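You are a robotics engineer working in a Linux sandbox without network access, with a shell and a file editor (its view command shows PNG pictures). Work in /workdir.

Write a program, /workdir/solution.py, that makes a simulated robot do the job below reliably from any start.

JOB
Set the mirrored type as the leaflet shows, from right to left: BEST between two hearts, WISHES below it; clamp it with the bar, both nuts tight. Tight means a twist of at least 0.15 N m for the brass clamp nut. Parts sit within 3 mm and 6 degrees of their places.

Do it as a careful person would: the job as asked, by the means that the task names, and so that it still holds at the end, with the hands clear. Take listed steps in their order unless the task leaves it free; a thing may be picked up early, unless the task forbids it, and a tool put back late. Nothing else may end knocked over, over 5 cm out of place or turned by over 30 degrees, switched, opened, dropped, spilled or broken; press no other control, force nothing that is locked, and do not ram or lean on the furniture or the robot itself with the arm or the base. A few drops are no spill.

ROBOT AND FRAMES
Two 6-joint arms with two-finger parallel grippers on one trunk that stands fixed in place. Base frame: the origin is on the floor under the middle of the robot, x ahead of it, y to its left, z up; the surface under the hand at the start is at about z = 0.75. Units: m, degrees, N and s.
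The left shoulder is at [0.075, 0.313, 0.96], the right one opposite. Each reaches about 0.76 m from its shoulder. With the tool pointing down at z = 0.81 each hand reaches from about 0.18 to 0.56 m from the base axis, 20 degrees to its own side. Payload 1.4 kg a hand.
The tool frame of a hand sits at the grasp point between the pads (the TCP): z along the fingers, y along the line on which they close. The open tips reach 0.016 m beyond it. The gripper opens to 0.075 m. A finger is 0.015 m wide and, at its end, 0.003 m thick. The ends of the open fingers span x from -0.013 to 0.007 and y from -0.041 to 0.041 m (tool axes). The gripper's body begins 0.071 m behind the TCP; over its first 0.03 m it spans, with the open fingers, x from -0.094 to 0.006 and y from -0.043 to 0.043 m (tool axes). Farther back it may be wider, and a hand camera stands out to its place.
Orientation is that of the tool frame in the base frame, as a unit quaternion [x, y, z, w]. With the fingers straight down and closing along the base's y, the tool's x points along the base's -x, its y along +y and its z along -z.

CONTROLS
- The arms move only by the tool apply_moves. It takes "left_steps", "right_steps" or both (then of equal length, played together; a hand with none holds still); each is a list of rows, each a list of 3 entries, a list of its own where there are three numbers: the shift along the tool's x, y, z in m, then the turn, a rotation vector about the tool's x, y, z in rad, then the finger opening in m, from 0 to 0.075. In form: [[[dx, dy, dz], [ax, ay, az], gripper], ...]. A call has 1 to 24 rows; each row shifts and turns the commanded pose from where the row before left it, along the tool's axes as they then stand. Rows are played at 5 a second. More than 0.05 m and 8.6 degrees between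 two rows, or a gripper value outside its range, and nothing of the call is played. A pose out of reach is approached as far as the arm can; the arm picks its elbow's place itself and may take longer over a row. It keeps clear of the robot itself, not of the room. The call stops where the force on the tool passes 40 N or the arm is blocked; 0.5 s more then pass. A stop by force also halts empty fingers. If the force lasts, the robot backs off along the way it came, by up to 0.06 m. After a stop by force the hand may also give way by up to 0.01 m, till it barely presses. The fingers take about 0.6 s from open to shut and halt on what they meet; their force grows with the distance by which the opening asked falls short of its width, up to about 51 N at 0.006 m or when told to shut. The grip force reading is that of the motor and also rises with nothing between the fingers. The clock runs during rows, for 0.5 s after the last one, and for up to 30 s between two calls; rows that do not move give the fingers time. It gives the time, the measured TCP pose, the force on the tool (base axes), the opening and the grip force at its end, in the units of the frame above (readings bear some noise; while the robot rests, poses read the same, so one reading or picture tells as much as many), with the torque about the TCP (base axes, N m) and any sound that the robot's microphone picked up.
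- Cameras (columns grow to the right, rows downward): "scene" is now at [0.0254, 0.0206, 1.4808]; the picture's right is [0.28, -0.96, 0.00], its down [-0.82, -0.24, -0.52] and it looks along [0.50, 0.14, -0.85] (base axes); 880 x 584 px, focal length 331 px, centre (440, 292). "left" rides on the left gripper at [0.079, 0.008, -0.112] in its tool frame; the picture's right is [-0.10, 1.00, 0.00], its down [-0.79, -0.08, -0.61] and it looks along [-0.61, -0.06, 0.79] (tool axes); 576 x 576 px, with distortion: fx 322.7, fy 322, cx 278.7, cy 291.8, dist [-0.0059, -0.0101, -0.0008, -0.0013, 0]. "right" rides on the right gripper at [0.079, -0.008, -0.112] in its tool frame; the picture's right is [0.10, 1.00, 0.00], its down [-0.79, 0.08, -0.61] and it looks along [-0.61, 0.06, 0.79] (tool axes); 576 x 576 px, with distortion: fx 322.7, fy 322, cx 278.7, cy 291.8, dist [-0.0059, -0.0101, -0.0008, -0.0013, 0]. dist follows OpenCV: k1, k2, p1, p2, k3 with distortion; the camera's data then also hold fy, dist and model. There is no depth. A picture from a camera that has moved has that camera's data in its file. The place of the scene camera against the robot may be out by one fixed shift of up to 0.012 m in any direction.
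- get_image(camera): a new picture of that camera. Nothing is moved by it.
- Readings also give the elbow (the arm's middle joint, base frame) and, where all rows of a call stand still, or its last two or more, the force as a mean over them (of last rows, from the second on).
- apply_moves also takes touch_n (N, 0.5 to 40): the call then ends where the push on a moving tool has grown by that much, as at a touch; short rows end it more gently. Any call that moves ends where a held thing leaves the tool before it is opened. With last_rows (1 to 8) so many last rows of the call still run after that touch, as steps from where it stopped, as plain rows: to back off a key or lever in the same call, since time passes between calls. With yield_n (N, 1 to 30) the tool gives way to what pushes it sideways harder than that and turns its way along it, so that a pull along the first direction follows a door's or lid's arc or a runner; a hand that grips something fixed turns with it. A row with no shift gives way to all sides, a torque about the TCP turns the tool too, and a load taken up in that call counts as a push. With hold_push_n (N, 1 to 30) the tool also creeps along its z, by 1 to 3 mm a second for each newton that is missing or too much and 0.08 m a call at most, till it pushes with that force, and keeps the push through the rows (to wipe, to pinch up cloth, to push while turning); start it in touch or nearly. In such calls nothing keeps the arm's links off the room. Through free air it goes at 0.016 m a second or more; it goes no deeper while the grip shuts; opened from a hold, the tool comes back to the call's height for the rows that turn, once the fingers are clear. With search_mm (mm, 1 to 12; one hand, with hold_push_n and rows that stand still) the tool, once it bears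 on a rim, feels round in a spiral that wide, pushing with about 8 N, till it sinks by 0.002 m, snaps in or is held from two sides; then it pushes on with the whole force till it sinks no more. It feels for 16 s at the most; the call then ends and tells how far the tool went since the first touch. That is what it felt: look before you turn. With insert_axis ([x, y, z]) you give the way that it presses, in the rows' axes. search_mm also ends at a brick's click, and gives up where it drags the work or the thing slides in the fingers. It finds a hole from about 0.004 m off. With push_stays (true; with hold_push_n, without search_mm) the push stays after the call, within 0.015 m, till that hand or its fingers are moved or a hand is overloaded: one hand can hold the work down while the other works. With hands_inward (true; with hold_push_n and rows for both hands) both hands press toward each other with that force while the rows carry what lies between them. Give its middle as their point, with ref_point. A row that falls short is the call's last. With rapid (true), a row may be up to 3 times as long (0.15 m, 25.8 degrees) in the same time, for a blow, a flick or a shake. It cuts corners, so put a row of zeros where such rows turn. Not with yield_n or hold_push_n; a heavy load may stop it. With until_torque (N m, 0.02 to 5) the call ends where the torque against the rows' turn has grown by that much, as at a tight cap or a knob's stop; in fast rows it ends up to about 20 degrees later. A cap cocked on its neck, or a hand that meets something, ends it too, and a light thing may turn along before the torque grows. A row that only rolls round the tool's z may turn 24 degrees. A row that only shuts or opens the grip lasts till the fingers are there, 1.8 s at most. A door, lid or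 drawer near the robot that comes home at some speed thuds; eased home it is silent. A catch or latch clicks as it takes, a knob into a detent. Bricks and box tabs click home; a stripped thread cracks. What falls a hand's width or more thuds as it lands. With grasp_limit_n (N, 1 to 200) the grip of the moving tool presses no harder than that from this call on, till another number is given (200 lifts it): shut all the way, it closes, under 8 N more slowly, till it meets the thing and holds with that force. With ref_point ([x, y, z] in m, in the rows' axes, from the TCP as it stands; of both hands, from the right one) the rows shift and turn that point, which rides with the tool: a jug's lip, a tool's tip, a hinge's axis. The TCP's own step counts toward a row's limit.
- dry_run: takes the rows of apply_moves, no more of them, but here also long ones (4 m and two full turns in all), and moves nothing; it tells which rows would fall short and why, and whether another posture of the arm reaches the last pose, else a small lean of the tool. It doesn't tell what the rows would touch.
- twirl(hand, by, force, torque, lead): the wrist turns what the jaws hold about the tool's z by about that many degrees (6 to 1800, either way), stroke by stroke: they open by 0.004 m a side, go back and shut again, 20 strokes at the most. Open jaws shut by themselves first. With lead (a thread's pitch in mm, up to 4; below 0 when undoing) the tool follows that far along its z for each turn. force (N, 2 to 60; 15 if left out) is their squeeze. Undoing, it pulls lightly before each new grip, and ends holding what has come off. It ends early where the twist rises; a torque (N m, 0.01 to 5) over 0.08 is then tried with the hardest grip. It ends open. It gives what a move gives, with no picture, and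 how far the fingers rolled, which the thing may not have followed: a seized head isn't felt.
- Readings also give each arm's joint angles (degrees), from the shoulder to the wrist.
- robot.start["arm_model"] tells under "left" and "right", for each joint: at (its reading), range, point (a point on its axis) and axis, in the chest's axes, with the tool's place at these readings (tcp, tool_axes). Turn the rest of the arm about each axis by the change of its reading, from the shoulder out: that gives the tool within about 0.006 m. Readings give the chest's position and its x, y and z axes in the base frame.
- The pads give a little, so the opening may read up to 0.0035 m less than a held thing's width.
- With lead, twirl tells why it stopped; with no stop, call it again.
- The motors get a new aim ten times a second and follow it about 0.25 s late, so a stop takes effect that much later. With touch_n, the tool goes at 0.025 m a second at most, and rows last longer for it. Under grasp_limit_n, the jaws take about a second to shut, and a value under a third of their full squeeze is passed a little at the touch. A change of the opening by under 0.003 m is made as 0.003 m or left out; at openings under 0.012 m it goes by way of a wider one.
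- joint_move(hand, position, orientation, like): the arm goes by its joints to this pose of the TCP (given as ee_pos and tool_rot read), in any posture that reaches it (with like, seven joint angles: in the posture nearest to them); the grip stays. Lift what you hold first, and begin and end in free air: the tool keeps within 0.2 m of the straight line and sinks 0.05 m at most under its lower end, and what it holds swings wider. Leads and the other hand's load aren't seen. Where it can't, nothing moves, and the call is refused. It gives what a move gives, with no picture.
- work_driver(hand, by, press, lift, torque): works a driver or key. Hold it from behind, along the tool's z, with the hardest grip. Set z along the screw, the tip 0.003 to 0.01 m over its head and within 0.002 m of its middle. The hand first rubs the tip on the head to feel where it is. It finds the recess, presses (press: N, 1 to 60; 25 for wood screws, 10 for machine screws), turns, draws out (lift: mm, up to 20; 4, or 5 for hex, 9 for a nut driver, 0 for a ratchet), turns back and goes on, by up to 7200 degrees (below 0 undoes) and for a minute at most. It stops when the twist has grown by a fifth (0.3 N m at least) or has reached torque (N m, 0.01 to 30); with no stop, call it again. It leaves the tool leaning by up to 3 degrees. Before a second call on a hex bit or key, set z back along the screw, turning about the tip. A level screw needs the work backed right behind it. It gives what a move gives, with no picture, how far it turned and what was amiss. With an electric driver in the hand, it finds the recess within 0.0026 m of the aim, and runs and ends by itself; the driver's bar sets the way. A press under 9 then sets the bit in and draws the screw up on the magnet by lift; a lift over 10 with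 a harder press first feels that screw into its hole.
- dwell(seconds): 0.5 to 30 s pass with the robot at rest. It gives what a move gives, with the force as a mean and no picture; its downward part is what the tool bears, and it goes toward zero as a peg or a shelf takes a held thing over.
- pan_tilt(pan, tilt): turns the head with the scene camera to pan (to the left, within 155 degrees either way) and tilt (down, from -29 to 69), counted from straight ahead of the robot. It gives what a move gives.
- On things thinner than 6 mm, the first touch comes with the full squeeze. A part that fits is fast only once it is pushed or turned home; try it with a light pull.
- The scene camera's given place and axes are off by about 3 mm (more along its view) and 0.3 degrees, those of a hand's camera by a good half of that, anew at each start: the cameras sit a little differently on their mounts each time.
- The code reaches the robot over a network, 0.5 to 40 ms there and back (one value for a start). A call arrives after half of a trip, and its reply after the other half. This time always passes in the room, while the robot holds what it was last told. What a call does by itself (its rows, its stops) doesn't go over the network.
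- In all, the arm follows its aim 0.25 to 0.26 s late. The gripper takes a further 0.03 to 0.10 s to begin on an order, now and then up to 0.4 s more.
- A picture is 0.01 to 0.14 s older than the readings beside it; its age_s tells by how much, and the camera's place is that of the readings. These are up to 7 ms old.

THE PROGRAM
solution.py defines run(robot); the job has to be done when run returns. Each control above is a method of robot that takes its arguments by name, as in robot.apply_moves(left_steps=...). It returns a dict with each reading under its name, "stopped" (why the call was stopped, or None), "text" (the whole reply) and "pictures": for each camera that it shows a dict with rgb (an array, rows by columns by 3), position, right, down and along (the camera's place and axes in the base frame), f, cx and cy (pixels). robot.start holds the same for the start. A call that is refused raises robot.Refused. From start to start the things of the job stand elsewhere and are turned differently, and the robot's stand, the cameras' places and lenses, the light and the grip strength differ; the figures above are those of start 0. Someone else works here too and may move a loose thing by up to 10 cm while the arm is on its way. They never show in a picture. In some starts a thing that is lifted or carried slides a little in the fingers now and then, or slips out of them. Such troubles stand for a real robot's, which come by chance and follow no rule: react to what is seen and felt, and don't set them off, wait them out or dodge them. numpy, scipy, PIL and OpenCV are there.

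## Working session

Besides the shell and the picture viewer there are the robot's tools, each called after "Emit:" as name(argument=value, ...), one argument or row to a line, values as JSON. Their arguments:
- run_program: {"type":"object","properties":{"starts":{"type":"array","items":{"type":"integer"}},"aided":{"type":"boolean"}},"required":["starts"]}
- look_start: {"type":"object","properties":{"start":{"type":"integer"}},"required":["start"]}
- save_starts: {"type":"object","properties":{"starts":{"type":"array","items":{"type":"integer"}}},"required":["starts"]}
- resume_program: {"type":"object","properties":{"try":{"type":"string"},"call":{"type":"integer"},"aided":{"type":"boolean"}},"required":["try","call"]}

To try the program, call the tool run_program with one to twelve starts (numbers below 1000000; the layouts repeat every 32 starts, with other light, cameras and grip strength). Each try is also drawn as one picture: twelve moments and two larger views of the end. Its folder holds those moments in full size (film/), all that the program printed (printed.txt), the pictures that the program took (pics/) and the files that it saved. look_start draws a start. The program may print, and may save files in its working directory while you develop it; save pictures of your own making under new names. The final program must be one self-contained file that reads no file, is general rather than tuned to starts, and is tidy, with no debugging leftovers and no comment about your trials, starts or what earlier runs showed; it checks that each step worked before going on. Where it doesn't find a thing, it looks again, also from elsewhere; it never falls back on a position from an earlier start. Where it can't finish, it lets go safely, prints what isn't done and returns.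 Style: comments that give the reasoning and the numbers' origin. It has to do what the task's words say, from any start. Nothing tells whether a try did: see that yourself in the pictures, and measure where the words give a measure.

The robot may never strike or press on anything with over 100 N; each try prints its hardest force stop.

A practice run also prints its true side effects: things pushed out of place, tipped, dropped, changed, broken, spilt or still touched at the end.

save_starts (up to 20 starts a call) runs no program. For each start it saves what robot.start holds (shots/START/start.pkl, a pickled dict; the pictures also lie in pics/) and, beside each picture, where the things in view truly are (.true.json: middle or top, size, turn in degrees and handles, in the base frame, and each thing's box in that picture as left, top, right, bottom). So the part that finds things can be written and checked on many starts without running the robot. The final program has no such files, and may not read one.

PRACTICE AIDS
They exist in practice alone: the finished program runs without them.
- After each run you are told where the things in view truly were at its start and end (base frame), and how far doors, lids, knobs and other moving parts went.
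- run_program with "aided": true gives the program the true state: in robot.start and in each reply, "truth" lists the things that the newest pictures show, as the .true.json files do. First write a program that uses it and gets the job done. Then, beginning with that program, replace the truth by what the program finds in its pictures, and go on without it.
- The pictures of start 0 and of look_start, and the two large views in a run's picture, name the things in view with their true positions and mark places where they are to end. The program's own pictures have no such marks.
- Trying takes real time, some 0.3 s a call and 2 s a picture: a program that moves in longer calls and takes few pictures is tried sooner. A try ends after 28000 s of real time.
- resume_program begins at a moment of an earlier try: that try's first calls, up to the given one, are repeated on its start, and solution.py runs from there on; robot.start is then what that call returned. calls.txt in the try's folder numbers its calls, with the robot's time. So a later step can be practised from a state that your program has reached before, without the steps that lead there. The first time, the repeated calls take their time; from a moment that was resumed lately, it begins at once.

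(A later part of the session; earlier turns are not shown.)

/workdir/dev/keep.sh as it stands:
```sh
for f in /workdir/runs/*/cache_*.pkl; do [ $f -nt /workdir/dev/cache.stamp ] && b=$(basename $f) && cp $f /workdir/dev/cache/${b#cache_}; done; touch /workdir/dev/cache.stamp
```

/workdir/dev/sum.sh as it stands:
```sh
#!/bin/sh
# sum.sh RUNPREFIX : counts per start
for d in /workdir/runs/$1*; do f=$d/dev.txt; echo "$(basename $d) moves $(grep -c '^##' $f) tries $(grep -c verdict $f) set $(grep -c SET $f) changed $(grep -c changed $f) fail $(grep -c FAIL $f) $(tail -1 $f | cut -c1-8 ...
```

Emit:
run_program(
  starts=[18,20,21,23,25,26,27,28,29,31],
  aided=true,
)

```text
start 18: the program ran to its end; ended at 743 s after 617 calls; force stops 0; side effects: none; picture: runs/032_start18/film.png
truly, at the start (base frame, m): heart type block middle [0.502, 0.211, 0.774], turned 20.0 degrees; letter b type block middle [0.558, -0.249, 0.774], turned 117.0 degrees; letter e type block middle [0.475, 0.16, 0.77], turned -50.0 degrees; letter s type block middle [0.389, -0.268, 0.765], turned -73.0 degrees; letter t type block middle [0.647, 0.237, 0.774], turned -9.0 degrees; heart type block middle [0.61, -0.416, 0.76], turned 55.0 degrees; letter w type block middle [0.551, 0.301, 0.76], turned 145.0 degrees; letter i type block middle [0.44, -0.303, 0.765], turned 86.0 degrees; letter s type block middle [0.497, -0.358, 0.774], turned -113.0 degrees; letter h type block middle [0.499, -0.249, 0.774], turned -163.0 degrees; letter e type block middle [0.466, 0.088, 0.76], turned 2.0 degrees; letter s type block middle [0.511, 0.26, 0.774], turned 44.0 degrees; clamp bar middle [0.651, -0.06, 0.771], turned -90.0 degrees; brass clamp nut middle [0.552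, -0.332, 0.764], turned -7.0 degrees; brass clamp nut middle [0.628, -0.328, 0.764], turned -2.0 degrees; desk top left drawer middle [0.512, 0.489, 0.636], slid to 0.0 (shut 0.0, open 0.33)
truly, at the end (base frame, m): heart type block middle [0.577, -0.12, 0.78], turned -90.0 degrees; letter b type block middle [0.576, -0.096, 0.78], turned -90.0 degrees; letter e type block middle [0.457, 0.173, 0.76], turned 127.0 degrees; letter s type block middle [0.389, -0.268, 0.765], turned -73.0 degrees; letter t type block middle [0.577, -0.023, 0.78], turned -90.0 degrees; heart type block middle [0.576, 0.001, 0.78], turned -91.0 degrees; letter w type block middle [0.432, -0.083, 0.765], turned 120.0 degrees; letter i type block middle [0.44, -0.303, 0.765], turned 86.0 degrees; letter s type block middle [0.576, -0.048, 0.78], turned -91.0 degrees; letter h type block middle [0.499, -0.249, 0.774], turned -163.0 degrees; letter e type block middle [0.577, -0.072, 0.78], turned -90.0 degrees; letter s type block middle [0.511, 0.26, 0.774], turned 44.0 degrees; clamp bar middle [0.651, -0.06, 0.771], turned -90.0 degrees; brass clamp nut middle [0.552, -0.332, 0.764], turned -7.0 degrees; brass clamp nut middle [0.628, -0.328, 0.764], turned -2.0 degrees; desk top left drawer middle [0.512, 0.489, 0.636], slid to 0.0 (shut 0.0, open 0.33)
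truly, parts that move: desk top left drawer slides from 0 (shut) to 330 (open) mm: 0 at the start, 0 to 0 on the way, 0 at the end; desk top right drawer slides from 0 (shut) to 330 (open) mm: 0 at the start, 0 to 0 on the way, 0 at the end
Not done: setting the type, laying the bar, tightening the nuts (no W was found).

start 20: the program ran to its end; ended at 1208 s after 826 calls; force stops 0; side effects: none; picture: runs/032_start20/film.png
truly, at the start (base frame, m): heart type block middle [0.562, 0.195, 0.774], turned 163.0 degrees; letter b type block middle [0.393, -0.127, 0.774], turned 1.0 degrees; letter e type block middle [0.466, 0.414, 0.764], turned 13.0 degrees; letter s type block middle [0.549, -0.14, 0.774], turned -90.0 degrees; letter t type block middle [0.549, 0.275, 0.774], turned -90.0 degrees; heart type block middle [0.236, -0.175, 0.765], turned -160.0 degrees; letter i type block middle [0.321, -0.19, 0.765], turned 153.0 degrees; letter s type block middle [0.398, -0.192, 0.774], turned 168.0 degrees; letter h type block middle [0.441, -0.173, 0.774], turned 71.0 degrees; letter e type block middle [0.362, 0.228, 0.76], turned 72.0 degrees; letter s type block middle [0.42, 0.318, 0.774], turned 110.0 degrees; clamp bar middle [0.551, 0.04, 0.771], turned -90.0 degrees; brass clamp nut middle [0.426, -0.285, 0.764], turned -143.0 degrees; brass clamp nut middle [0.502, -0.284, 0.764], turned -173.0 degrees; letter n type block middle [0.429, 0.22, 0.774], turned -90.0 degrees; letter f type block middle [0.489, 0.22, 0.774], turned -90.0 degrees
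truly, at the end (base frame, m): heart type block middle [0.476, -0.019, 0.78], turned -89.0 degrees; letter b type block middle [0.476, 0.006, 0.78], turned -90.0 degrees; letter e type block middle [0.476, 0.029, 0.78], turned -90.0 degrees; letter s type block middle [0.476, 0.054, 0.78], turned -90.0 degrees; letter t type block middle [0.476, 0.078, 0.78], turned -90.0 degrees; heart type block middle [0.476, 0.102, 0.78], turned -89.0 degrees; letter w type block middle [0.432, -0.019, 0.78], turned -90.0 degrees; letter i type block middle [0.432, 0.006, 0.78], turned -90.0 degrees; letter s type block middle [0.432, 0.029, 0.78], turned -90.0 degrees; letter h type block middle [0.432, 0.053, 0.78], turned -90.0 degrees; letter e type block middle [0.432, 0.077, 0.78], turned -90.0 degrees; letter s type block middle [0.432, 0.102, 0.78], turned -89.0 degrees; clamp bar middle [0.453, 0.041, 0.777], turned -90.0 degrees; brass clamp nut middle [0.454, 0.15, 0.785], turned 120.0 degrees; brass clamp nut middle [0.454, -0.066, 0.786], turned 163.0 degrees; letter a type block middle [0.489, 0.331, 0.774], turned -90.0 degrees
The type is set and clamped, and both nuts are tight.

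start 21: the program ran to its end; ended at 1225 s after 835 calls; force stops 0; side effects: none; picture: runs/032_start21/film.png
truly, at the start (base frame, m): heart type block middle [0.534, 0.335, 0.769], turned 1.0 degrees; letter b type block middle [0.47, -0.182, 0.774], turned 11.0 degrees; letter e type block middle [0.426, 0.253, 0.77], turned -82.0 degrees; letter s type block middle [0.454, -0.231, 0.774], turned 26.0 degrees; letter t type block middle [0.594, 0.263, 0.774], turned -88.0 degrees; heart type block middle [0.402, -0.284, 0.765], turned 109.0 degrees; letter w type block middle [0.495, 0.266, 0.774], turned 176.0 degrees; letter i type block middle [0.555, -0.352, 0.765], turned -92.0 degrees; letter s type block middle [0.497, -0.362, 0.765], turned -32.0 degrees; letter h type block middle [0.586, -0.17, 0.774], turned -33.0 degrees; letter e type block middle [0.609, 0.212, 0.774], turned 62.0 degrees; letter s type block middle [0.41, 0.319, 0.76], turned -145.0 degrees; clamp bar middle [0.601, -0.01, 0.771], turned -90.0 degrees; brass clamp nut middle [0.592, -0.25, 0.764], turned 156.0 degrees; brass clamp nut middle [0.548, -0.239, 0.764], turned -150.0 degrees; desk top right drawer middle [0.462, -0.562, 0.636], slid to 0.0 (shut 0.0, open 0.33)
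truly, at the end (base frame, m): heart type block middle [0.526, 0.051, 0.78], turned -90.0 degrees; letter b type block middle [0.526, -0.045, 0.78], turned -90.0 degrees; letter e type block middle [0.526, -0.021, 0.78], turned -90.0 degrees; letter s type block middle [0.482, -0.021, 0.78], turned -90.0 degrees; letter t type block middle [0.526, 0.027, 0.78], turned -90.0 degrees; heart type block middle [0.527, -0.069, 0.78], turned -90.0 degrees; letter w type block middle [0.483, -0.069, 0.78], turned -90.0 degrees; letter i type block middle [0.482, -0.045, 0.78], turned 90.0 degrees; letter s type block middle [0.526, 0.003, 0.78], turned -90.0 degrees; letter h type block middle [0.482, 0.003, 0.78], turned -90.0 degrees; letter e type block middle [0.482, 0.027, 0.78], turned -90.0 degrees; letter s type block middle [0.483, 0.051, 0.78], turned -90.0 degrees; clamp bar middle [0.504, -0.008, 0.777], turned -90.0 degrees; brass clamp nut middle [0.505, 0.099, 0.785], turned 136.0 degrees; brass clamp nut middle [0.504, -0.117, 0.786], turned 29.0 degrees; letter a type block middle [0.539, 0.281, 0.774], turned -90.0 degrees
truly, parts that move: desk top right drawer slides from 0 (shut) to 330 (open) mm: 0 at the start, 0 to 0 on the way, 0 at the end
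The type is set and clamped, and both nuts are tight.

start 23: the program ran to its end; ended at 1221 s after 834 calls; force stops 0; side effects: none; picture: runs/032_start23/film.png
truly, at the start (base frame, m): heart type block middle [0.443, 0.284, 0.774], turned 109.0 degrees; letter b type block middle [0.44, -0.199, 0.774], turned -24.0 degrees; letter e type block middle [0.549, 0.33, 0.774], turned -90.0 degrees; letter s type block middle [0.427, -0.143, 0.774], turned 54.0 degrees; letter t type block middle [0.549, 0.275, 0.774], turned -90.0 degrees; heart type block middle [0.515, -0.171, 0.774], turned 146.0 degrees; letter w type block middle [0.511, 0.369, 0.774], turned 92.0 degrees; letter i type block middle [0.224, -0.172, 0.765], turned -68.0 degrees; letter s type block middle [0.449, -0.309, 0.765], turned -95.0 degrees; letter h type block middle [0.504, -0.233, 0.774], turned 38.0 degrees; letter e type block middle [0.549, 0.22, 0.774], turned -90.0 degrees; letter s type block middle [0.441, 0.357, 0.774], turned -63.0 degrees; clamp bar middle [0.551, 0.04, 0.771], turned -90.0 degrees; brass clamp nut middle [0.287, -0.158, 0.755], turned 54.0 degrees; brass clamp nut middle [0.393, -0.238, 0.764], turned -143.0 degrees; letter a type block middle [0.489, 0.33, 0.774], turned -90.0 degrees
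truly, at the end (base frame, m): heart type block middle [0.476, 0.101, 0.78], turned -89.0 degrees; letter b type block middle [0.476, 0.005, 0.78], turned -90.0 degrees; letter e type block middle [0.475, 0.029, 0.78], turned -90.0 degrees; letter s type block middle [0.432, 0.101, 0.78], turned -90.0 degrees; letter t type block middle [0.475, 0.077, 0.78], turned -90.0 degrees; heart type block middle [0.475, -0.019, 0.78], turned -90.0 degrees; letter w type block middle [0.432, -0.019, 0.78], turned -91.0 degrees; letter i type block middle [0.432, 0.005, 0.78], turned -90.0 degrees; letter s type block middle [0.432, 0.029, 0.78], turned -90.0 degrees; letter h type block middle [0.432, 0.053, 0.78], turned -90.0 degrees; letter e type block middle [0.432, 0.077, 0.78], turned -90.0 degrees; letter s type block middle [0.475, 0.053, 0.78], turned -90.0 degrees; clamp bar middle [0.453, 0.041, 0.777], turned -90.0 degrees; brass clamp nut middle [0.454, -0.067, 0.786], turned 171.0 degrees; brass clamp nut middle [0.454, 0.149, 0.785], turned -175.0 degrees; letter a type block middle [0.488, 0.331, 0.774], turned -90.0 degrees
The type is set and clamped, and both nuts are tight.

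start 25: the program ran to its end; ended at 1212 s after 817 calls; force stops 0; side effects: none; picture: runs/032_start25/film.png
truly, at the start (base frame, m): heart type block middle [0.548, 0.281, 0.774], turned -60.0 degrees; letter b type block middle [0.4, -0.269, 0.774], turned -139.0 degrees; letter e type block middle [0.566, 0.189, 0.774], turned 93.0 degrees; letter s type block middle [0.44, -0.137, 0.774], turned -135.0 degrees; letter t type block middle [0.507, 0.397, 0.76], turned -52.0 degrees; heart type block middle [0.54, -0.307, 0.765], turned 3.0 degrees; letter w type block middle [0.43, 0.267, 0.774], turned 114.0 degrees; letter i type block middle [0.553, -0.129, 0.774], turned 1.0 degrees; letter s type block middle [0.352, -0.203, 0.76], turned 24.0 degrees; letter h type block middle [0.549, -0.192, 0.774], turned -90.0 degrees; letter e type block middle [0.437, 0.339, 0.774], turned 96.0 degrees; letter s type block middle [0.483, 0.287, 0.774], turned -104.0 degrees; clamp bar middle [0.551, 0.04, 0.771], turned -90.0 degrees; brass clamp nut middle [0.485, -0.217, 0.764], turned -77.0 degrees; brass clamp nut middle [0.336, -0.125, 0.755], turned 66.0 degrees; letter a type block middle [0.489, 0.33, 0.774], turned -90.0 degrees
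truly, at the end (base frame, m): heart type block middle [0.476, -0.019, 0.78], turned -90.0 degrees; letter b type block middle [0.476, 0.005, 0.78], turned -91.0 degrees; letter e type block middle [0.432, 0.077, 0.78], turned -90.0 degrees; letter s type block middle [0.476, 0.053, 0.78], turned -90.0 degrees; letter t type block middle [0.476, 0.077, 0.78], turned -90.0 degrees; heart type block middle [0.476, 0.101, 0.78], turned -90.0 degrees; letter w type block middle [0.432, -0.019, 0.78], turned -90.0 degrees; letter i type block middle [0.432, 0.005, 0.78], turned 90.0 degrees; letter s type block middle [0.432, 0.101, 0.78], turned -90.0 degrees; letter h type block middle [0.432, 0.053, 0.78], turned -90.0 degrees; letter e type block middle [0.476, 0.029, 0.78], turned -90.0 degrees; letter s type block middle [0.432, 0.029, 0.78], turned -90.0 degrees; clamp bar middle [0.453, 0.041, 0.777], turned -90.0 degrees; brass clamp nut middle [0.455, 0.149, 0.785], turned 122.0 degrees; brass clamp nut middle [0.454, -0.067, 0.786], turned -120.0 degrees; letter a type block middle [0.489, 0.331, 0.774], turned -90.0 degrees
The type is set and clamped, and both nuts are tight.

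start 26: the program ran to its end; ended at 1170 s after 799 calls; force stops 0; side effects: none; picture: runs/032_start26/film.png
truly, at the start (base frame, m): heart type block middle [0.402, 0.276, 0.774], turned 125.0 degrees; letter b type block middle [0.407, -0.223, 0.774], turned -18.0 degrees; letter e type block middle [0.549, 0.33, 0.774], turned -90.0 degrees; letter s type block middle [0.549, -0.14, 0.774], turned -90.0 degrees; letter t type block middle [0.413, 0.326, 0.774], turned -113.0 degrees; heart type block middle [0.475, -0.272, 0.774], turned 119.0 degrees; letter w type block middle [0.458, 0.272, 0.774], turned 104.0 degrees; letter i type block middle [0.232, -0.202, 0.765], turned -7.0 degrees; letter s type block middle [0.557, -0.275, 0.774], turned 1.0 degrees; letter h type block middle [0.482, -0.192, 0.774], turned -88.0 degrees; letter e type block middle [0.544, 0.368, 0.774], turned -176.0 degrees; letter s type block middle [0.357, 0.232, 0.76], turned -62.0 degrees; clamp bar middle [0.551, 0.04, 0.771], turned -90.0 degrees; brass clamp nut middle [0.353, -0.182, 0.755], turned 165.0 degrees; brass clamp nut middle [0.455, -0.141, 0.764], turned 28.0 degrees; letter n type block middle [0.429, 0.22, 0.774], turned -90.0 degrees
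truly, at the end (base frame, m): heart type block middle [0.476, 0.101, 0.78], turned -90.0 degrees; letter b type block middle [0.476, 0.005, 0.78], turned -89.0 degrees; letter e type block middle [0.476, 0.029, 0.78], turned -90.0 degrees; letter s type block middle [0.476, 0.053, 0.78], turned -90.0 degrees; letter t type block middle [0.476, 0.077, 0.78], turned -90.0 degrees; heart type block middle [0.476, -0.019, 0.78], turned -90.0 degrees; letter w type block middle [0.432, -0.019, 0.78], turned -90.0 degrees; letter i type block middle [0.432, 0.005, 0.78], turned -90.0 degrees; letter s type block middle [0.432, 0.029, 0.78], turned -90.0 degrees; letter h type block middle [0.432, 0.053, 0.78], turned -90.0 degrees; letter e type block middle [0.432, 0.077, 0.78], turned -90.0 degrees; letter s type block middle [0.432, 0.101, 0.78], turned -91.0 degrees; clamp bar middle [0.453, 0.041, 0.777], turned -90.0 degrees; brass clamp nut middle [0.454, -0.067, 0.786], turned 30.0 degrees; brass clamp nut middle [0.454, 0.149, 0.785], turned -63.0 degrees; letter a type block middle [0.489, 0.331, 0.774], turned -90.0 degrees
The type is set and clamped, and both nuts are tight.

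start 27: the program ran to its end; ended at 1282 s after 901 calls; force stops 0; side effects: none; picture: runs/032_start27/film.png
truly, at the start (base frame, m): heart type block middle [0.457, 0.367, 0.774], turned 96.0 degrees; letter b type block middle [0.489, -0.196, 0.774], turned 40.0 degrees; letter e type block middle [0.552, 0.355, 0.774], turned -96.0 degrees; letter s type block middle [0.361, -0.196, 0.76], turned -178.0 degrees; letter t type block middle [0.369, 0.245, 0.76], turned 54.0 degrees; heart type block middle [0.575, -0.319, 0.76], turned 79.0 degrees; letter w type block middle [0.474, 0.288, 0.774], turned 175.0 degrees; letter i type block middle [0.441, -0.246, 0.774], turned 39.0 degrees; letter s type block middle [0.541, -0.185, 0.774], turned 15.0 degrees; letter h type block middle [0.474, -0.314, 0.76], turned 36.0 degrees; letter e type block middle [0.549, 0.22, 0.774], turned -90.0 degrees; letter s type block middle [0.427, 0.29, 0.774], turned -19.0 degrees; clamp bar middle [0.551, 0.04, 0.771], turned -90.0 degrees; brass clamp nut middle [0.296, -0.202, 0.755], turned -106.0 degrees; brass clamp nut middle [0.446, -0.121, 0.764], turned 120.0 degrees; letter n type block middle [0.429, 0.22, 0.774], turned -90.0 degrees
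truly, at the end (base frame, m): heart type block middle [0.476, -0.019, 0.78], turned -91.0 degrees; letter b type block middle [0.476, 0.005, 0.78], turned -90.0 degrees; letter e type block middle [0.432, 0.077, 0.78], turned -90.0 degrees; letter s type block middle [0.432, 0.102, 0.78], turned -91.0 degrees; letter t type block middle [0.476, 0.077, 0.78], turned -90.0 degrees; heart type block middle [0.476, 0.102, 0.78], turned -90.0 degrees; letter w type block middle [0.432, -0.019, 0.78], turned -90.0 degrees; letter i type block middle [0.432, 0.005, 0.78], turned 90.0 degrees; letter s type block middle [0.432, 0.029, 0.78], turned -90.0 degrees; letter h type block middle [0.432, 0.053, 0.78], turned -90.0 degrees; letter e type block middle [0.476, 0.03, 0.78], turned -90.0 degrees; letter s type block middle [0.476, 0.053, 0.78], turned -90.0 degrees; clamp bar middle [0.453, 0.041, 0.777], turned -90.0 degrees; brass clamp nut middle [0.454, -0.067, 0.786], turned -17.0 degrees; brass clamp nut middle [0.454, 0.149, 0.785], turned 30.0 degrees; letter a type block middle [0.489, 0.331, 0.774], turned -90.0 degrees
The type is set and clamped, and both nuts are tight.

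start 28: the program ran to its end; ended at 1263 s after 852 calls; force stops 0; side effects: none; picture: runs/032_start28/film.png
truly, at the start (base frame, m): heart type block middle [0.535, 0.32, 0.774], turned -157.0 degrees; letter b type block middle [0.375, -0.227, 0.77], turned -111.0 degrees; letter e type block middle [0.501, 0.263, 0.774], turned 76.0 degrees; letter s type block middle [0.528, -0.151, 0.774], turned -137.0 degrees; letter t type block middle [0.353, 0.327, 0.76], turned -164.0 degrees; heart type block middle [0.4, -0.132, 0.774], turned 142.0 degrees; letter w type block middle [0.442, 0.315, 0.774], turned -86.0 degrees; letter i type block middle [0.461, -0.188, 0.774], turned -44.0 degrees; letter s type block middle [0.252, -0.186, 0.765], turned 81.0 degrees; letter h type block middle [0.557, -0.209, 0.774], turned -60.0 degrees; letter e type block middle [0.549, 0.22, 0.774], turned -90.0 degrees; letter s type block middle [0.544, 0.392, 0.76], turned -51.0 degrees; clamp bar middle [0.551, 0.04, 0.771], turned -90.0 degrees; brass clamp nut middle [0.53, -0.273, 0.764], turned 59.0 degrees; brass clamp nut middle [0.428, -0.31, 0.755], turned -76.0 degrees; letter a type block middle [0.489, 0.33, 0.774], turned -90.0 degrees
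truly, at the end (base frame, m): heart type block middle [0.476, 0.101, 0.78], turned -90.0 degrees; letter b type block middle [0.476, 0.005, 0.78], turned -90.0 degrees; letter e type block middle [0.476, 0.029, 0.78], turned -90.0 degrees; letter s type block middle [0.476, 0.053, 0.78], turned -90.0 degrees; letter t type block middle [0.476, 0.077, 0.78], turned -90.0 degrees; heart type block middle [0.476, -0.019, 0.78], turned -90.0 degrees; letter w type block middle [0.432, -0.019, 0.78], turned -90.0 degrees; letter i type block middle [0.432, 0.005, 0.78], turned 90.0 degrees; letter s type block middle [0.432, 0.029, 0.78], turned -90.0 degrees; letter h type block middle [0.432, 0.053, 0.78], turned 90.0 degrees; letter e type block middle [0.432, 0.077, 0.78], turned -90.0 degrees; letter s type block middle [0.432, 0.101, 0.78], turned -91.0 degrees; clamp bar middle [0.453, 0.042, 0.777], turned -90.0 degrees; brass clamp nut middle [0.454, 0.149, 0.785], turned -82.0 degrees; brass clamp nut middle [0.454, -0.067, 0.786], turned 56.0 degrees; letter a type block middle [0.489, 0.331, 0.774], turned -90.0 degrees
The type is set and clamped, and both nuts are tight.

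start 29: the program ran to its end; ended at 1504 s after 1049 calls; force stops 0; side effects: none; picture: runs/032_start29/film.png
truly, at the start (base frame, m): heart type block middle [0.429, 0.275, 0.774], turned -90.0 degrees; letter b type block middle [0.278, -0.156, 0.765], turned 144.0 degrees; letter e type block middle [0.549, 0.33, 0.774], turned -90.0 degrees; letter s type block middle [0.431, -0.181, 0.774], turned -112.0 degrees; letter t type block middle [0.539, 0.266, 0.774], turned 32.0 degrees; heart type block middle [0.448, -0.273, 0.774], turned -36.0 degrees; letter w type block middle [0.489, 0.275, 0.774], turned -90.0 degrees; letter i type block middle [0.327, -0.164, 0.765], turned 24.0 degrees; letter s type block middle [0.485, -0.169, 0.774], turned 41.0 degrees; letter h type block middle [0.534, -0.212, 0.774], turned 121.0 degrees; letter e type block middle [0.557, 0.2, 0.774], turned -118.0 degrees; letter s type block middle [0.366, 0.226, 0.76], turned 5.0 degrees; clamp bar middle [0.551, 0.04, 0.771], turned -90.0 degrees; brass clamp nut middle [0.502, -0.283, 0.764], turned -67.0 degrees; brass clamp nut middle [0.347, -0.238, 0.755], turned -173.0 degrees; letter a type block middle [0.489, 0.33, 0.774], turned -90.0 degrees
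truly, at the end (base frame, m): heart type block middle [0.476, -0.019, 0.78], turned -90.0 degrees; letter b type block middle [0.476, 0.005, 0.78], turned -89.0 degrees; letter e type block middle [0.475, 0.029, 0.78], turned -90.0 degrees; letter s type block middle [0.476, 0.053, 0.78], turned -91.0 degrees; letter t type block middle [0.476, 0.077, 0.78], turned -89.0 degrees; heart type block middle [0.476, 0.101, 0.78], turned -89.0 degrees; letter w type block middle [0.432, -0.018, 0.78], turned -90.0 degrees; letter i type block middle [0.432, 0.006, 0.78], turned 90.0 degrees; letter s type block middle [0.432, 0.029, 0.78], turned -90.0 degrees; letter h type block middle [0.432, 0.053, 0.78], turned -90.0 degrees; letter e type block middle [0.432, 0.077, 0.78], turned -90.0 degrees; letter s type block middle [0.432, 0.101, 0.78], turned -90.0 degrees; clamp bar middle [0.453, 0.041, 0.777], turned -90.0 degrees; brass clamp nut middle [0.454, -0.067, 0.786], turned -18.0 degrees; brass clamp nut middle [0.454, 0.149, 0.785], turned 140.0 degrees; letter a type block middle [0.489, 0.331, 0.774], turned -90.0 degrees
The type is set and clamped, and both nuts are tight.

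start 31: the program ran to its end; ended at 1468 s after 1020 calls; force stops 0; side effects: none; picture: runs/032_start31/film.png
truly, at the start (base frame, m): heart type block middle [0.479, 0.225, 0.774], turned -90.0 degrees; letter b type block middle [0.568, -0.242, 0.774], turned -46.0 degrees; letter e type block middle [0.542, 0.232, 0.774], turned -12.0 degrees; letter s type block middle [0.478, -0.233, 0.774], turned 24.0 degrees; letter t type block middle [0.545, 0.341, 0.76], turned -103.0 degrees; heart type block middle [0.594, -0.329, 0.774], turned -141.0 degrees; letter w type block middle [0.579, 0.227, 0.774], turned -179.0 degrees; letter i type block middle [0.468, -0.371, 0.76], turned 81.0 degrees; letter s type block middle [0.34, -0.213, 0.765], turned 163.0 degrees; letter h type block middle [0.402, -0.212, 0.765], turned 160.0 degrees; letter e type block middle [0.487, 0.311, 0.774], turned -41.0 degrees; letter s type block middle [0.493, 0.266, 0.774], turned 74.0 degrees; clamp bar middle [0.601, -0.01, 0.771], turned -90.0 degrees; brass clamp nut middle [0.506, -0.35, 0.758], turned -106.0 degrees; brass clamp nut middle [0.366, -0.295, 0.755], turned 138.0 degrees; letter a type block middle [0.539, 0.28, 0.774], turned -90.0 degrees
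truly, at the end (base frame, m): heart type block middle [0.526, 0.051, 0.78], turned -90.0 degrees; letter b type block middle [0.526, -0.045, 0.78], turned -89.0 degrees; letter e type block middle [0.526, -0.021, 0.78], turned -90.0 degrees; letter s type block middle [0.482, 0.052, 0.78], turned -90.0 degrees; letter t type block middle [0.526, 0.027, 0.78], turned -90.0 degrees; heart type block middle [0.526, -0.069, 0.78], turned -89.0 degrees; letter w type block middle [0.482, -0.069, 0.78], turned -90.0 degrees; letter i type block middle [0.482, -0.045, 0.78], turned -90.0 degrees; letter s type block middle [0.482, -0.02, 0.78], turned -91.0 degrees; letter h type block middle [0.482, 0.003, 0.78], turned -90.0 degrees; letter e type block middle [0.482, 0.027, 0.78], turned -90.0 degrees; letter s type block middle [0.526, 0.003, 0.78], turned -90.0 degrees; clamp bar middle [0.503, -0.008, 0.777], turned -90.0 degrees; brass clamp nut middle [0.504, -0.117, 0.786], turned 117.0 degrees; brass clamp nut middle [0.504, 0.099, 0.785], turned 119.0 degrees; letter a type block middle [0.539, 0.281, 0.774], turned -90.0 degrees
truly, parts that move: desk top right drawer slides from 0 (shut) to 330 (open) mm: 0 at the start, 0 to 0 on the way, 0 at the end
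The type is set and clamped, and both nuts are tight.
```

```bash
cd /workdir; sh dev/keep.sh; sh dev/sum.sh 032; sed -n '/CHECKPOINT fill5/,$p' runs/032_start18/dev.txt | cut -c1-250 | head -60
```

```text
032_start18 moves 14 tries 6 set 6 changed 1 fail 2 >> Not done: setting the type, laying the bar, tightening the nuts (no W was fou
032_start20 moves 27 tries 12 set 12 changed 1 fail 1 >> The type is set and clamped, and both nuts are tight.
032_start21 moves 29 tries 12 set 12 changed 1 fail 0 >> The type is set and clamped, and both nuts are tight.
032_start23 moves 23 tries 14 set 12 changed 0 fail 1 >> The type is set and clamped, and both nuts are tight.
032_start25 moves 28 tries 12 set 12 changed 2 fail 1 >> The type is set and clamped, and both nuts are tight.
032_start26 moves 27 tries 12 set 12 changed 2 fail 0 >> The type is set and clamped, and both nuts are tight.
032_start27 moves 32 tries 12 set 12 changed 4 fail 1 >> The type is set and clamped, and both nuts are tight.
032_start28 moves 28 tries 12 set 12 changed 2 fail 2 >> The type is set and clamped, and both nuts are tight.
032_start29 moves 32 tries 12 set 12 changed 1 fail 7 >> The type is set and clamped, and both nuts are tight.
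032_start31 moves 31 tries 13 set 13 changed 1 fail 2 >> The type is set and clamped, and both nuts are tight.
CHECKPOINT fill5 t=453.2
## block left cost 2.76 at [ -4. 363. -11.] up [-0.  1.  0.] z [ 0.5  -0.   -0.87] w 22.0 ('stop', array([-120.,  -30.]), array([0.  , 0.17, 0.98])) t=453
   reached [-0.18  0.78  0.42]
   took 0.68 [ 1.57  1.04 -0.11] 0.2 0.0213
   put heart block 0.74 [-2.92  6.71  0.16] 1.8
   found []
   found []
   found []
   found []
   found []
>> Not done: setting the type, laying the bar, tightening the nuts (no W was found).
```

```bash
cd /workdir && cat src/j_find.py; sed -n 1,50p src/e_parts.py | cut -c1-200
```

```text
# ---------------------------------------------------------------- finding parts in pictures

REACH_PX = 4.0      # an edge this far from the model's no longer counts
BORDER = 50         # pixels round the maps, so that a shifted model may hang over


def trace(view):
    """Gives the view its sharp edges, and for 8 directions a map of the nearness (0 to 255) of one."""
    if view.nearness is not None:
        return
    weighted = view.channels[..., :2] * np.float32([1.0, 0.85])
    gx, gy = (cv2.Sobel(weighted, cv2.CV_32F, *d, scale=0.125) for d in ((1, 0), (0, 1)))
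    size = np.hypot(gx, gy)
    # A shadow's slope stays when it is blurred; a real edge's falls to half.
    sharp = size - np.hypot(cv2.GaussianBlur(gx, (0, 0), 2.0), cv2.GaussianBlur(gy, (0, 0), 2.0))
    warm = sharp[..., 1] > sharp[..., 0]
    gx, gy, sharp = (np.where(warm, a[..., 1], a[..., 0]) for a in (gx, gy, sharp))
    grain = np.median(np.abs(sharp[view.free > 0])) * np.maximum(1.0, 90 / view.smooth[..., 1])
    view.edges = (cv2.Canny((gx * 4000).astype(np.int16), (gy * 4000).astype(np.int16), 60, 120, L2gradient=True) > 0) \
        & (sharp > 0.004 + 2.0 * grain) & (view.free > 0)
    direction = np.arctan2(gy, gx) / (np.pi / 8)
    maps = []
    for k in range(8):
        far = cv2.distanceTransform((~(view.edges & (np.abs((direction - k + 4) % 8 - 4) < 1.1))).astype(np.uint8), cv2.DIST_L2, 3)
        maps.append(np.where(view.free > 0, 255 * np.maximum(0, 1 - far / REACH_PX), UNKNOWN).astype(np.uint8))
    view.nearness = np.pad(maps, ((0, 0), (BORDER, BORDER), (BORDER, BORDER)), constant_values=UNKNOWN)


UNKNOWN = 100      # what a hidden edge counts: more than bare wood, less than a match


def nearness(view, points, tangents, shifts):
    """The nearness of a like edge for each point and each shift in whole pixels."""
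    px = view.project(points)
    along = view.project(points + 0.2 * MM * tangents) - px
    bins = np.rint(np.arctan2(along[:, 1], along[:, 0]) / (np.pi / 8) + 4).astype(int) % 8
    _, h, w = view.nearness.shape
    x, y = np.clip(np.rint(px).astype(int) + BORDER, 0, [w - 1, h - 1]).T
    return view.nearness.take(((bins * h + y) * w + x)[:, None] + (shifts[:, 1] * w + shifts[:, 0]), mode="clip")


def square(reach, step):
    line = np.arange(-int(reach / step + 1e-6), int(reach / step + 1e-6) + 1) * step
    return np.stack(np.meshgrid(line, line), -1).reshape(-1, 2)


def sweep(views, kind, poses, moves):
    """How well the kind's outline fits in each of the poses, shifted by each of the moves."""
    total, count, middle = np.zeros((len(poses), len(moves))), np.zeros(len(poses)), poses[:, :3, 3].mean(0)
    for view in views:
        eyes = np.einsum("nij,ni->nj", poses[:, :3, :3], view.camera[:3, 3] - poses[:, :3, 3])
        which, edge = np.nonzero(kind.visible(kind.coarse, eyes[:, None]))
        points, tangents = (np.einsum("nij,nj->ni", poses[which, :3, :3], kind.coarse[edge, k:k + 3]) for k in (0, 3))
        shifts = np.rint(view.project(middle + moves) - view.project(middle)).astype(int)
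        values = nearness(view, points + poses[which, :3, 3], tangents, shifts)
        total += np.add.reduceat(values, np.searchsorted(which, np.arange(len(poses))), dtype=np.uint16)
        count += np.bincount(which, minlength=len(poses))
    return total / count[:, None] / 255


FACE_STEP = 0.5 * MM
FACE_LINE = (np.arange(52) - 25.5) * FACE_STEP
FACE = np.stack(np.broadcast_arrays(FACE_LINE[:, None], FACE_LINE[None, :], 14.6 * MM), -1)


def letter_template(outlines):
    sheet = np.full((42 * 8, 38 * 8), 255, np.uint8)      # 21 by 19 mm of the face, drawn 8 times as fine
    cv2.fillPoly(sheet, [np.rint(o[:, 1::-1] / FACE_STEP * 8 + [151.5, 167.5]).astype(np.int32) for o in outlines], 0)
    return cv2.GaussianBlur(cv2.resize(sheet, (38, 42), interpolation=cv2.INTER_AREA).astype(np.float32), (0, 0), 1.1)


TEMPLATES = {name: letter_template(outlines) for name, outlines in OUTLINES.items()}


def read_letter(T, views):
    """The glyph, its match (1 is perfect), the pose with the glyph the right way up, and the weight of
    the evidence; the weight is 0 where no view shows the face."""
    names, matches, weight = list(TEMPLATES), np.zeros((2, len(TEMPLATES))), 0.0
    for view in views:
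        sight = apply(inv(T), view.camera[:3, 3]) - EZ * LETTER_TOP * MM
        px = view.project(apply(T, FACE))
        if unit(sight)[2] > 0.3 and view.sees(px[8:-8, 8:-8], 1).mean() > 0.95:
            face = view.sample(view.smooth[..., 1], px)
            trust = (unit(sight)[2] * 0.2 / np.linalg.norm(sight)) ** 2
            matches += trust * np.array([[cv2.matchTemplate(image, TEMPLATES[name], cv2.TM_CCOEFF_NORMED).max() for name in names]
                                         for image in (face, face[::-1, ::-1].copy())])
            weight += trust
    turned, best = np.unravel_index(matches.argmax(), matches.shape)
    return names[best], matches.max() / max(weight, 1e-6), T @ HALF_TURN if turned else T, weight


def support(part, views):
    """How well the views bear the part out, from 0 to 1: the share of its edges that show, less the
    edges within its outline that it doesn't explain. Each view may be off by 2 pixels."""
    total, count, shifts = 0.0, 0.0, square(2, 1)
    for view in views:
        edges = part.edges(apply(inv(part.pose), view.camera[:3, 3]))
        edges = edges[view.sees(view.project(apply(part.pose, edges[:, :3])))]
        if len(edges) < 25:
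            continue
        values = nearness(view, apply(part.pose, edges[:, :3]), edges[:, 3:6] @ part.pose[:3, :3].T, shifts) / 255
        shares = np.clip(2.2 * values - 0.9, 0, 1).mean(0)
        total, count = total + shares.max() * len(edges), count + len(edges)
    return total / (count + 8)


def slid(views, T, reach=12):
    """A bar's pose, moved lengthwise by up to reach mm to where its ends fit best."""
    along = np.arange(-reach, reach + 0.1, 0.5)
    poses = np.array([T @ pose(pos=y * MM * EY) for y in along])
    return poses[np.argmax(sweep(views, Bar, poses, np.zeros((1, 3)))[:, 0] - 0.0005 * np.abs(along))]


def refine(part, views, sigma=loose(3, 8), radii=(4, 3, 2)):
    """Fits the part's pose, reads a block's letter, and returns the support."""
    prior = part.pose
    part.pose = fit_pose(views, part.edges, part.pose, sigma, radii)[0]
    if isinstance(part, Bar):
        part.pose = fit_pose(views, part.edges, slid(views, part.pose), sigma, (3, 2))[0]
    if isinstance(part, Block):
        glyph, match, T, weight = read_letter(part.pose, views)
        if weight > max(0.1, 1.2 * part.evidence) and match > 0.7:
            part.glyph, part.evidence = glyph, weight
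            part.pose = fit_pose(views, part.edges, T, sigma, (3, 2), prior=prior @ inv(part.pose) @ T)[0]
        elif weight > 0.5 and match < 0.7:
            return support(part, views) - 0.15
    return support(part, views)


def plain_floor(world, point):
    """The floor's height, or None where a part could lean on a step."""
    floors = world.floor(point + square(0.012, 0.012) @ [EX, EY])
    return None if np.ptp(floors) else floors[0]


def settled(part, world):
    """The part's pose, made to lie exactly in a stance that it is near. A nut's tilt may show 15
    degrees off, so it counts only beside a step."""
    T = part.pose.copy()
    within = 20 if isinstance(part, Nut) and plain_floor(world, T[:3, 3]) else 8
    for (stance, _), mirror in itertools.product(part.stances, SIGNS):
        level = stance[2] * (mirror if isinstance(part, Nut) else [*mirror[:2], 1])
        if T[2, :3] @ level > np.cos(np.radians(within)):
            T[:3, :3] = T[:3, :3] @ rotation(np.cross(level, T[2, :3]))
    if isinstance(part, Nut):      # it looks the same in any turn about its axis, so x is made level
        x = unit(np.cross(EZ, T[:3, 2]) + 1e-3 * T[:3, 0] * [1, 1, 0])
        T[:3, :3] = np.stack([x, np.cross(T[:3, 2], x), T[:3, 2]], 1)
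    return T


def resting(kind, R, spot, floor):
    return pose(R, [spot[0], spot[1], floor - (kind.hull @ R[2]).min()])


def resting_poses(kind, world, spot, reach, step=10):
    """How a part of this kind can lie near the spot: flat, or leaning on an edge."""
    x, y, _ = apply(inv(world.chase), spot)
    beyond = {(-1, 0): -0.065 - x, (1, 0): x - 0.125, (0, 1): y - 0.33, (0, -1): -0.33 - y}
    floors = [(z, np.eye(3)) for z in np.unique(world.floor(spot + square(0.7 * reach, 0.7 * reach) @ [EX, EY]))]
    for out, gap in beyond.items():
        if gap == max(beyond.values()) and abs(gap - 0.012) < reach:
            axis = world.chase[:3, :3] @ np.cross(EZ, [*out, 0])
            floors += [(DESK_Z, about(axis, tilt)) for tilt in ((23,) if kind is Block else (25, 47))]
    if (np.abs([x, y]) < CHASE_HALF).all():      # with one edge in a pocket, or on the type
        floors += [(CHASE_Z - 5 * MM, world.chase[:3, :3] @ about(sign * axis, 20) @ world.chase[:3, :3].T)
                   for axis in (EX, EY) for sign in (1, -1)]
    poses = []
    for (z, lean), (stance, period) in itertools.product(floors, kind.stances):
        for yaw in range(0, max(period, 1), step):
            R = lean @ about(EZ, yaw) @ stance
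            poses.append(resting(kind, R, spot, z))
    return np.array(poses)


def showing(views, spot, most=4):
    """The views that show the spot's surroundings, the most complete and nearest first."""
    around = spot + np.column_stack([square(0.02, 0.01), np.zeros(25)])
    seen = [(view.sees(view.project(around)).mean(), np.linalg.norm(view.camera[:3, 3] - spot), view) for view in views]
    return [view for share, away, view in sorted(seen, key=lambda s: s[1] / (s[0] + 0.01) ** 2) if share > 0.6 and away < 0.42][:most]


def warmth(part, views):
    """The colour that the part shows. Wood and brass are warm; patterns in the carpet or the paper aren't."""
    inner = apply(part.pose, 0.7 * part.hull)
    return np.median([np.percentile(np.log(view.sample(view.smooth, view.project(inner))) @ MIX[:, 1], 60) for view in views])


def identify(views, world, spot, kinds=(Block, Nut), reach=0.018):
    """The part that fits best near the spot, and its support."""
    views, best = showing(views, spot), (0.0, None)
    moves = np.column_stack([square(reach, 2 * MM), np.zeros(len(square(reach, 2 * MM)))])
    for kind in kinds if views else ():
        poses = resting_poses(kind, world, spot, reach)
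        scores = sweep(views, kind, poses, moves)
        tried = []
        for k in np.argsort(-scores.max(1)):
            T = shifted(poses[k], moves[scores[k].argmax()])
            if scores[k].max() < max(0.42, scores.max() - 0.1) or len(tried) == (6 if kind is Block else 2):
                break
            if all(min(angle(T, other), angle(T @ HALF_TURN, other)) > 13 or distance(T, other) > 6 * MM for other in tried):
                tried.append(T)
                part = kind(T)
                part.screens = world.type_boxes
                merit = refine(part, views) * (warmth(part, views) > kind.warmth)
                best = max(best, (merit, part), key=lambda b: b[0])
    return best


def clutter(view, world, parts):
    """The length of unexplained edge per area round each pixel, in 1/pixel."""
    trace(view)
    clean = view.without(world.scenery)
    # The chase is grey but for its arrow, so what is warmer in colour there lies on it.
    top = view.without(placed(world.chase, [box((-44, -124, -1), (44, 124, 0))]), 0).free < view.free
    if top.any():
        warm = np.log(view.smooth[top]) @ MIX[:, 1]
        top[top] = warm > np.percentile(warm, 10) + 0.4
        clean.free |= cv2.dilate(top.astype(np.uint8), np.ones((7, 7), np.uint8)) & view.free
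        clean.hide(apply(world.chase, ARROW), 6)
    for part in parts:
        clean.hide(apply(part.pose, part.hull), 5)
    for line in world.lines:
        local = apply(inv(view.camera), line)
        cv2.polylines(clean.free, [np.rint(view.pixels(local[local[:, 2] > 0.03])).astype(np.int32)], False, 0, 9)
    return cv2.GaussianBlur((view.edges * clean.free).astype(np.float32), (0, 0), 11)


def discover(views, world, spots, log=None):
    """Adds to the world the parts that the views show near these spots."""
    cells = np.unique(np.rint((spots[:, None, :2] + square(0.02, 0.004)).reshape(-1, 2) / 0.004), axis=0) * 0.004
    cells = cells @ [EX, EY]
    cells = cells[apply(inv(world.chase), cells)[:, 0] > DESK_FRONT + 0.008]
    cells[:, 2] = np.maximum(world.floor(cells) + 0.009, DESK_Z + 0.018)
    pixels = [view.project(cells) for view in views]
    ranges = np.array([np.linalg.norm(cells - view.camera[:3, 3], axis=1) for view in views])
    seen = np.array([view.sees(px, 10) for view, px in zip(views, pixels)]) & (ranges < 0.42)
    untried, found, busy = np.ones(len(cells), bool), [], None
    for _ in range(40):
        if busy is None:
            busy = np.array([view.sample(clutter(view, world, world.parts), px) * view.focal[0] for view, px in zip(views, pixels)])
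            busy = (np.sqrt(busy / ranges * MM) * seen).sum(0) ** 2 / (seen.sum(0) + 0.2) ** 2
        best = np.argmax(busy * untried)
        if busy[best] * untried[best] < 0.03:
            break
        merit, part = identify(views, world, cells[best])
        apart = part is not None and all(distance(part.pose, other.pose) > 0.016 for other in world.parts)
        if log is not None: log.append((busy[best], cells[best], merit, part, apart))
        if merit > 0.55 and apart:
            part.pose = settled(part, world)
            lying = resting(part, part.pose[:3, :3], part.pose[:3, 3], plain_floor(world, part.pose[:3, 3]) or 0.0)
            part.pose = lying if distance(lying, part.pose) < 4.5 * MM else part.pose
            part.merit = merit - 0.1 * sum(distance(part.pose, doubt) < 0.012 for doubt in world.doubts)
            world.parts.append(part)
            found.append(part)
            busy = None
        untried &= np.linalg.norm(cells - cells[best], axis=1) > 0.014
    return found
# ---------------------------------------------------------------- the loose parts
# Sizes (mm) were fitted to close pictures. A block's frame lies in its middle: z toward the letter,
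# x the letter's up. Its foot sticks out along x, and the bar clamps it there.

FOOT_TOP, BODY_TOP, LETTER_TOP, FOOT_HALF, BODY_HALF, WIDTH_HALF = -7, 14.1, 15, 14.9, 11, 10

# The mirrored letters as traced from above, "right,up" in mm; further outlines are holes.
LETTERS = {
    "heart": ["0,5 -2,6.8 -4.5,7.6 -7.2,6.3 -8.65,3.35 -7.8,.4 0,-7.6 7.8,.4 8.65,3.35 7.2,6.3 4.5,7.6 2,6.8"],
    "B": ["8.2,9.4 -2,9.4 -5.4,8.3 -6.9,6.2 -7.1,4 -6.3,2.1 -4.4,.6 -7,-.9 -8.2,-3.3 -8.1,-5.5 -7,-7.4 -5,-8.7 "
          "-2.2,-9.4 8.2,-9.4", "4.4,1.8 -.8,1.8 -2.7,2.5 -3.3,4.2 -2.8,5.9 -1,6.6 4.4,6.6",
          "4.4,-6.6 -1.6,-6.6 -3.6,-5.8 -4.4,-3.8 -3.7,-1.8 -1.8,-1 4.4,-1"],
    "E": ["7.7,9.4 -7.1,9.4 -7.1,6.6 3.8,6.6 3.8,1.6 -6.3,1.6 -6.3,-1.3 3.8,-1.3 3.8,-6.6 -7.7,-6.6 -7.7,-9.4 7.7,-9.4"],
    "S": ["-1.5,9.4 -4.2,8.8 -6.4,7.1 -7.3,4.9 -3.8,4.4 -2.1,6.4 .9,6.8 2.8,6.2 3.6,4.4 2.5,2.7 -3.9,1 -6.3,-.4 "
          "-7.8,-3 -7.4,-6.2 -5.7,-8.1 -3.2,-9.2 1.9,-9.4 5,-8.5 7,-6.8 8,-4.6 4.4,-4 2.6,-6.3 -.6,-6.7 -3.3,-5.8 "
          "-4.1,-3.9 -2.6,-2 3.2,-.5 5.6,.7 7.2,3.3 6.8,6.6 5.1,8.3 2.3,9.3"],
    "T": ["8.1,9.4 -8.1,9.4 -8.1,6.6 -1.9,6.6 -1.9,-9.4 1.9,-9.4 1.9,6.6 8.1,6.6"],
    "W": ["-8.8,9.4 -5.4,-9.4 -2.4,-9.4 0,4.5 2.4,-9.4 5.4,-9.4 8.8,9.4 6.2,9.4 3.8,-4.5 1.3,9.4 -1.3,9.4 -3.8,-4.5 "
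          "-6.2,9.4"],
    "I": ["1.9,9.4 -1.9,9.4 -1.9,-9.4 1.9,-9.4"],
    "H": ["-4.2,9.4 -8,9.4 -8,-9.4 -4.2,-9.4 -4.2,-1.25 4.2,-1.25 4.2,-9.4 8,-9.4 8,9.4 4.2,9.4 4.2,1.9 -4.2,1.9"],
    "A": ["2.2,9.4 -2.2,9.4 -8.8,-9.4 -5.2,-9.4 -3.6,-4.6 3.6,-4.6 5.2,-9.4 8.8,-9.4", "0,6 2.5,-1.7 -2.5,-1.7"],
    "F": ["6.9,9.4 -7,9.4 -7,6.5 3.1,6.5 3.1,.4 -6.7,.4 -6.7,-2.5 3.1,-2.5 3.1,-9.4 6.9,-9.4"],
    "N": ["8,9.4 3.6,9.4 -4.6,-4.4 -4.6,9.4 -8,9.4 -8,-9.4 -3.5,-9.4 4.6,4.6 4.6,-9.4 8,-9.4"],
}
OUTLINES = {name: [np.array([[float(up), -float(right), LETTER_TOP] for right, up in (p.split(",") for p in text.split())]) * MM
                   for text in texts] for name, texts in LETTERS.items()}
LETTER_EDGES = {name: np.concatenate([edge_points(outline, DARKER, 2 * MM) for outline in outlines])
                for name, outlines in OUTLINES.items()}
HALF_TURN = pose(about(EZ, 180))


def ring(radius, z, count, kind=ANY):
    turn = np.arange(count) * 2 * np.pi / count
    c, s, flat = np.cos(turn), np.sin(turn), 0 * turn
    return np.column_stack([c * radius * MM, s * radius * MM, flat + z * MM, np.sign(z) * -s, np.sign(z) * c, flat, flat + kind])


def block_outline(step):
    profile = [(FOOT_HALF, -15), (FOOT_HALF, FOOT_TOP), (BODY_HALF, FOOT_TOP), (BODY_HALF, BODY_TOP)]
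    profile += [(-x, z) for x, z in reversed(profile)]
    ends = np.array([[(x, y, z) for x, z in profile] for y in (-WIDTH_HALF, WIDTH_HALF)]) * MM
    return np.concatenate([edge_points(end, ANY, step, trim=0.8 * MM) for end in ends]
                          + [edge_points(pair, ANY, step, False, 1 * MM) for pair in zip(*ends)])


# Two faces that the fingers can take: the closing line, the faces' middle and distance, the lean about
# that line from which the part safely falls into its first stance, how far beside the middle the
# fingers may lie, and the cost of a poor hold.
Jaw = collections.namedtuple("Jaw", "closing middle width lean aside cost")
```

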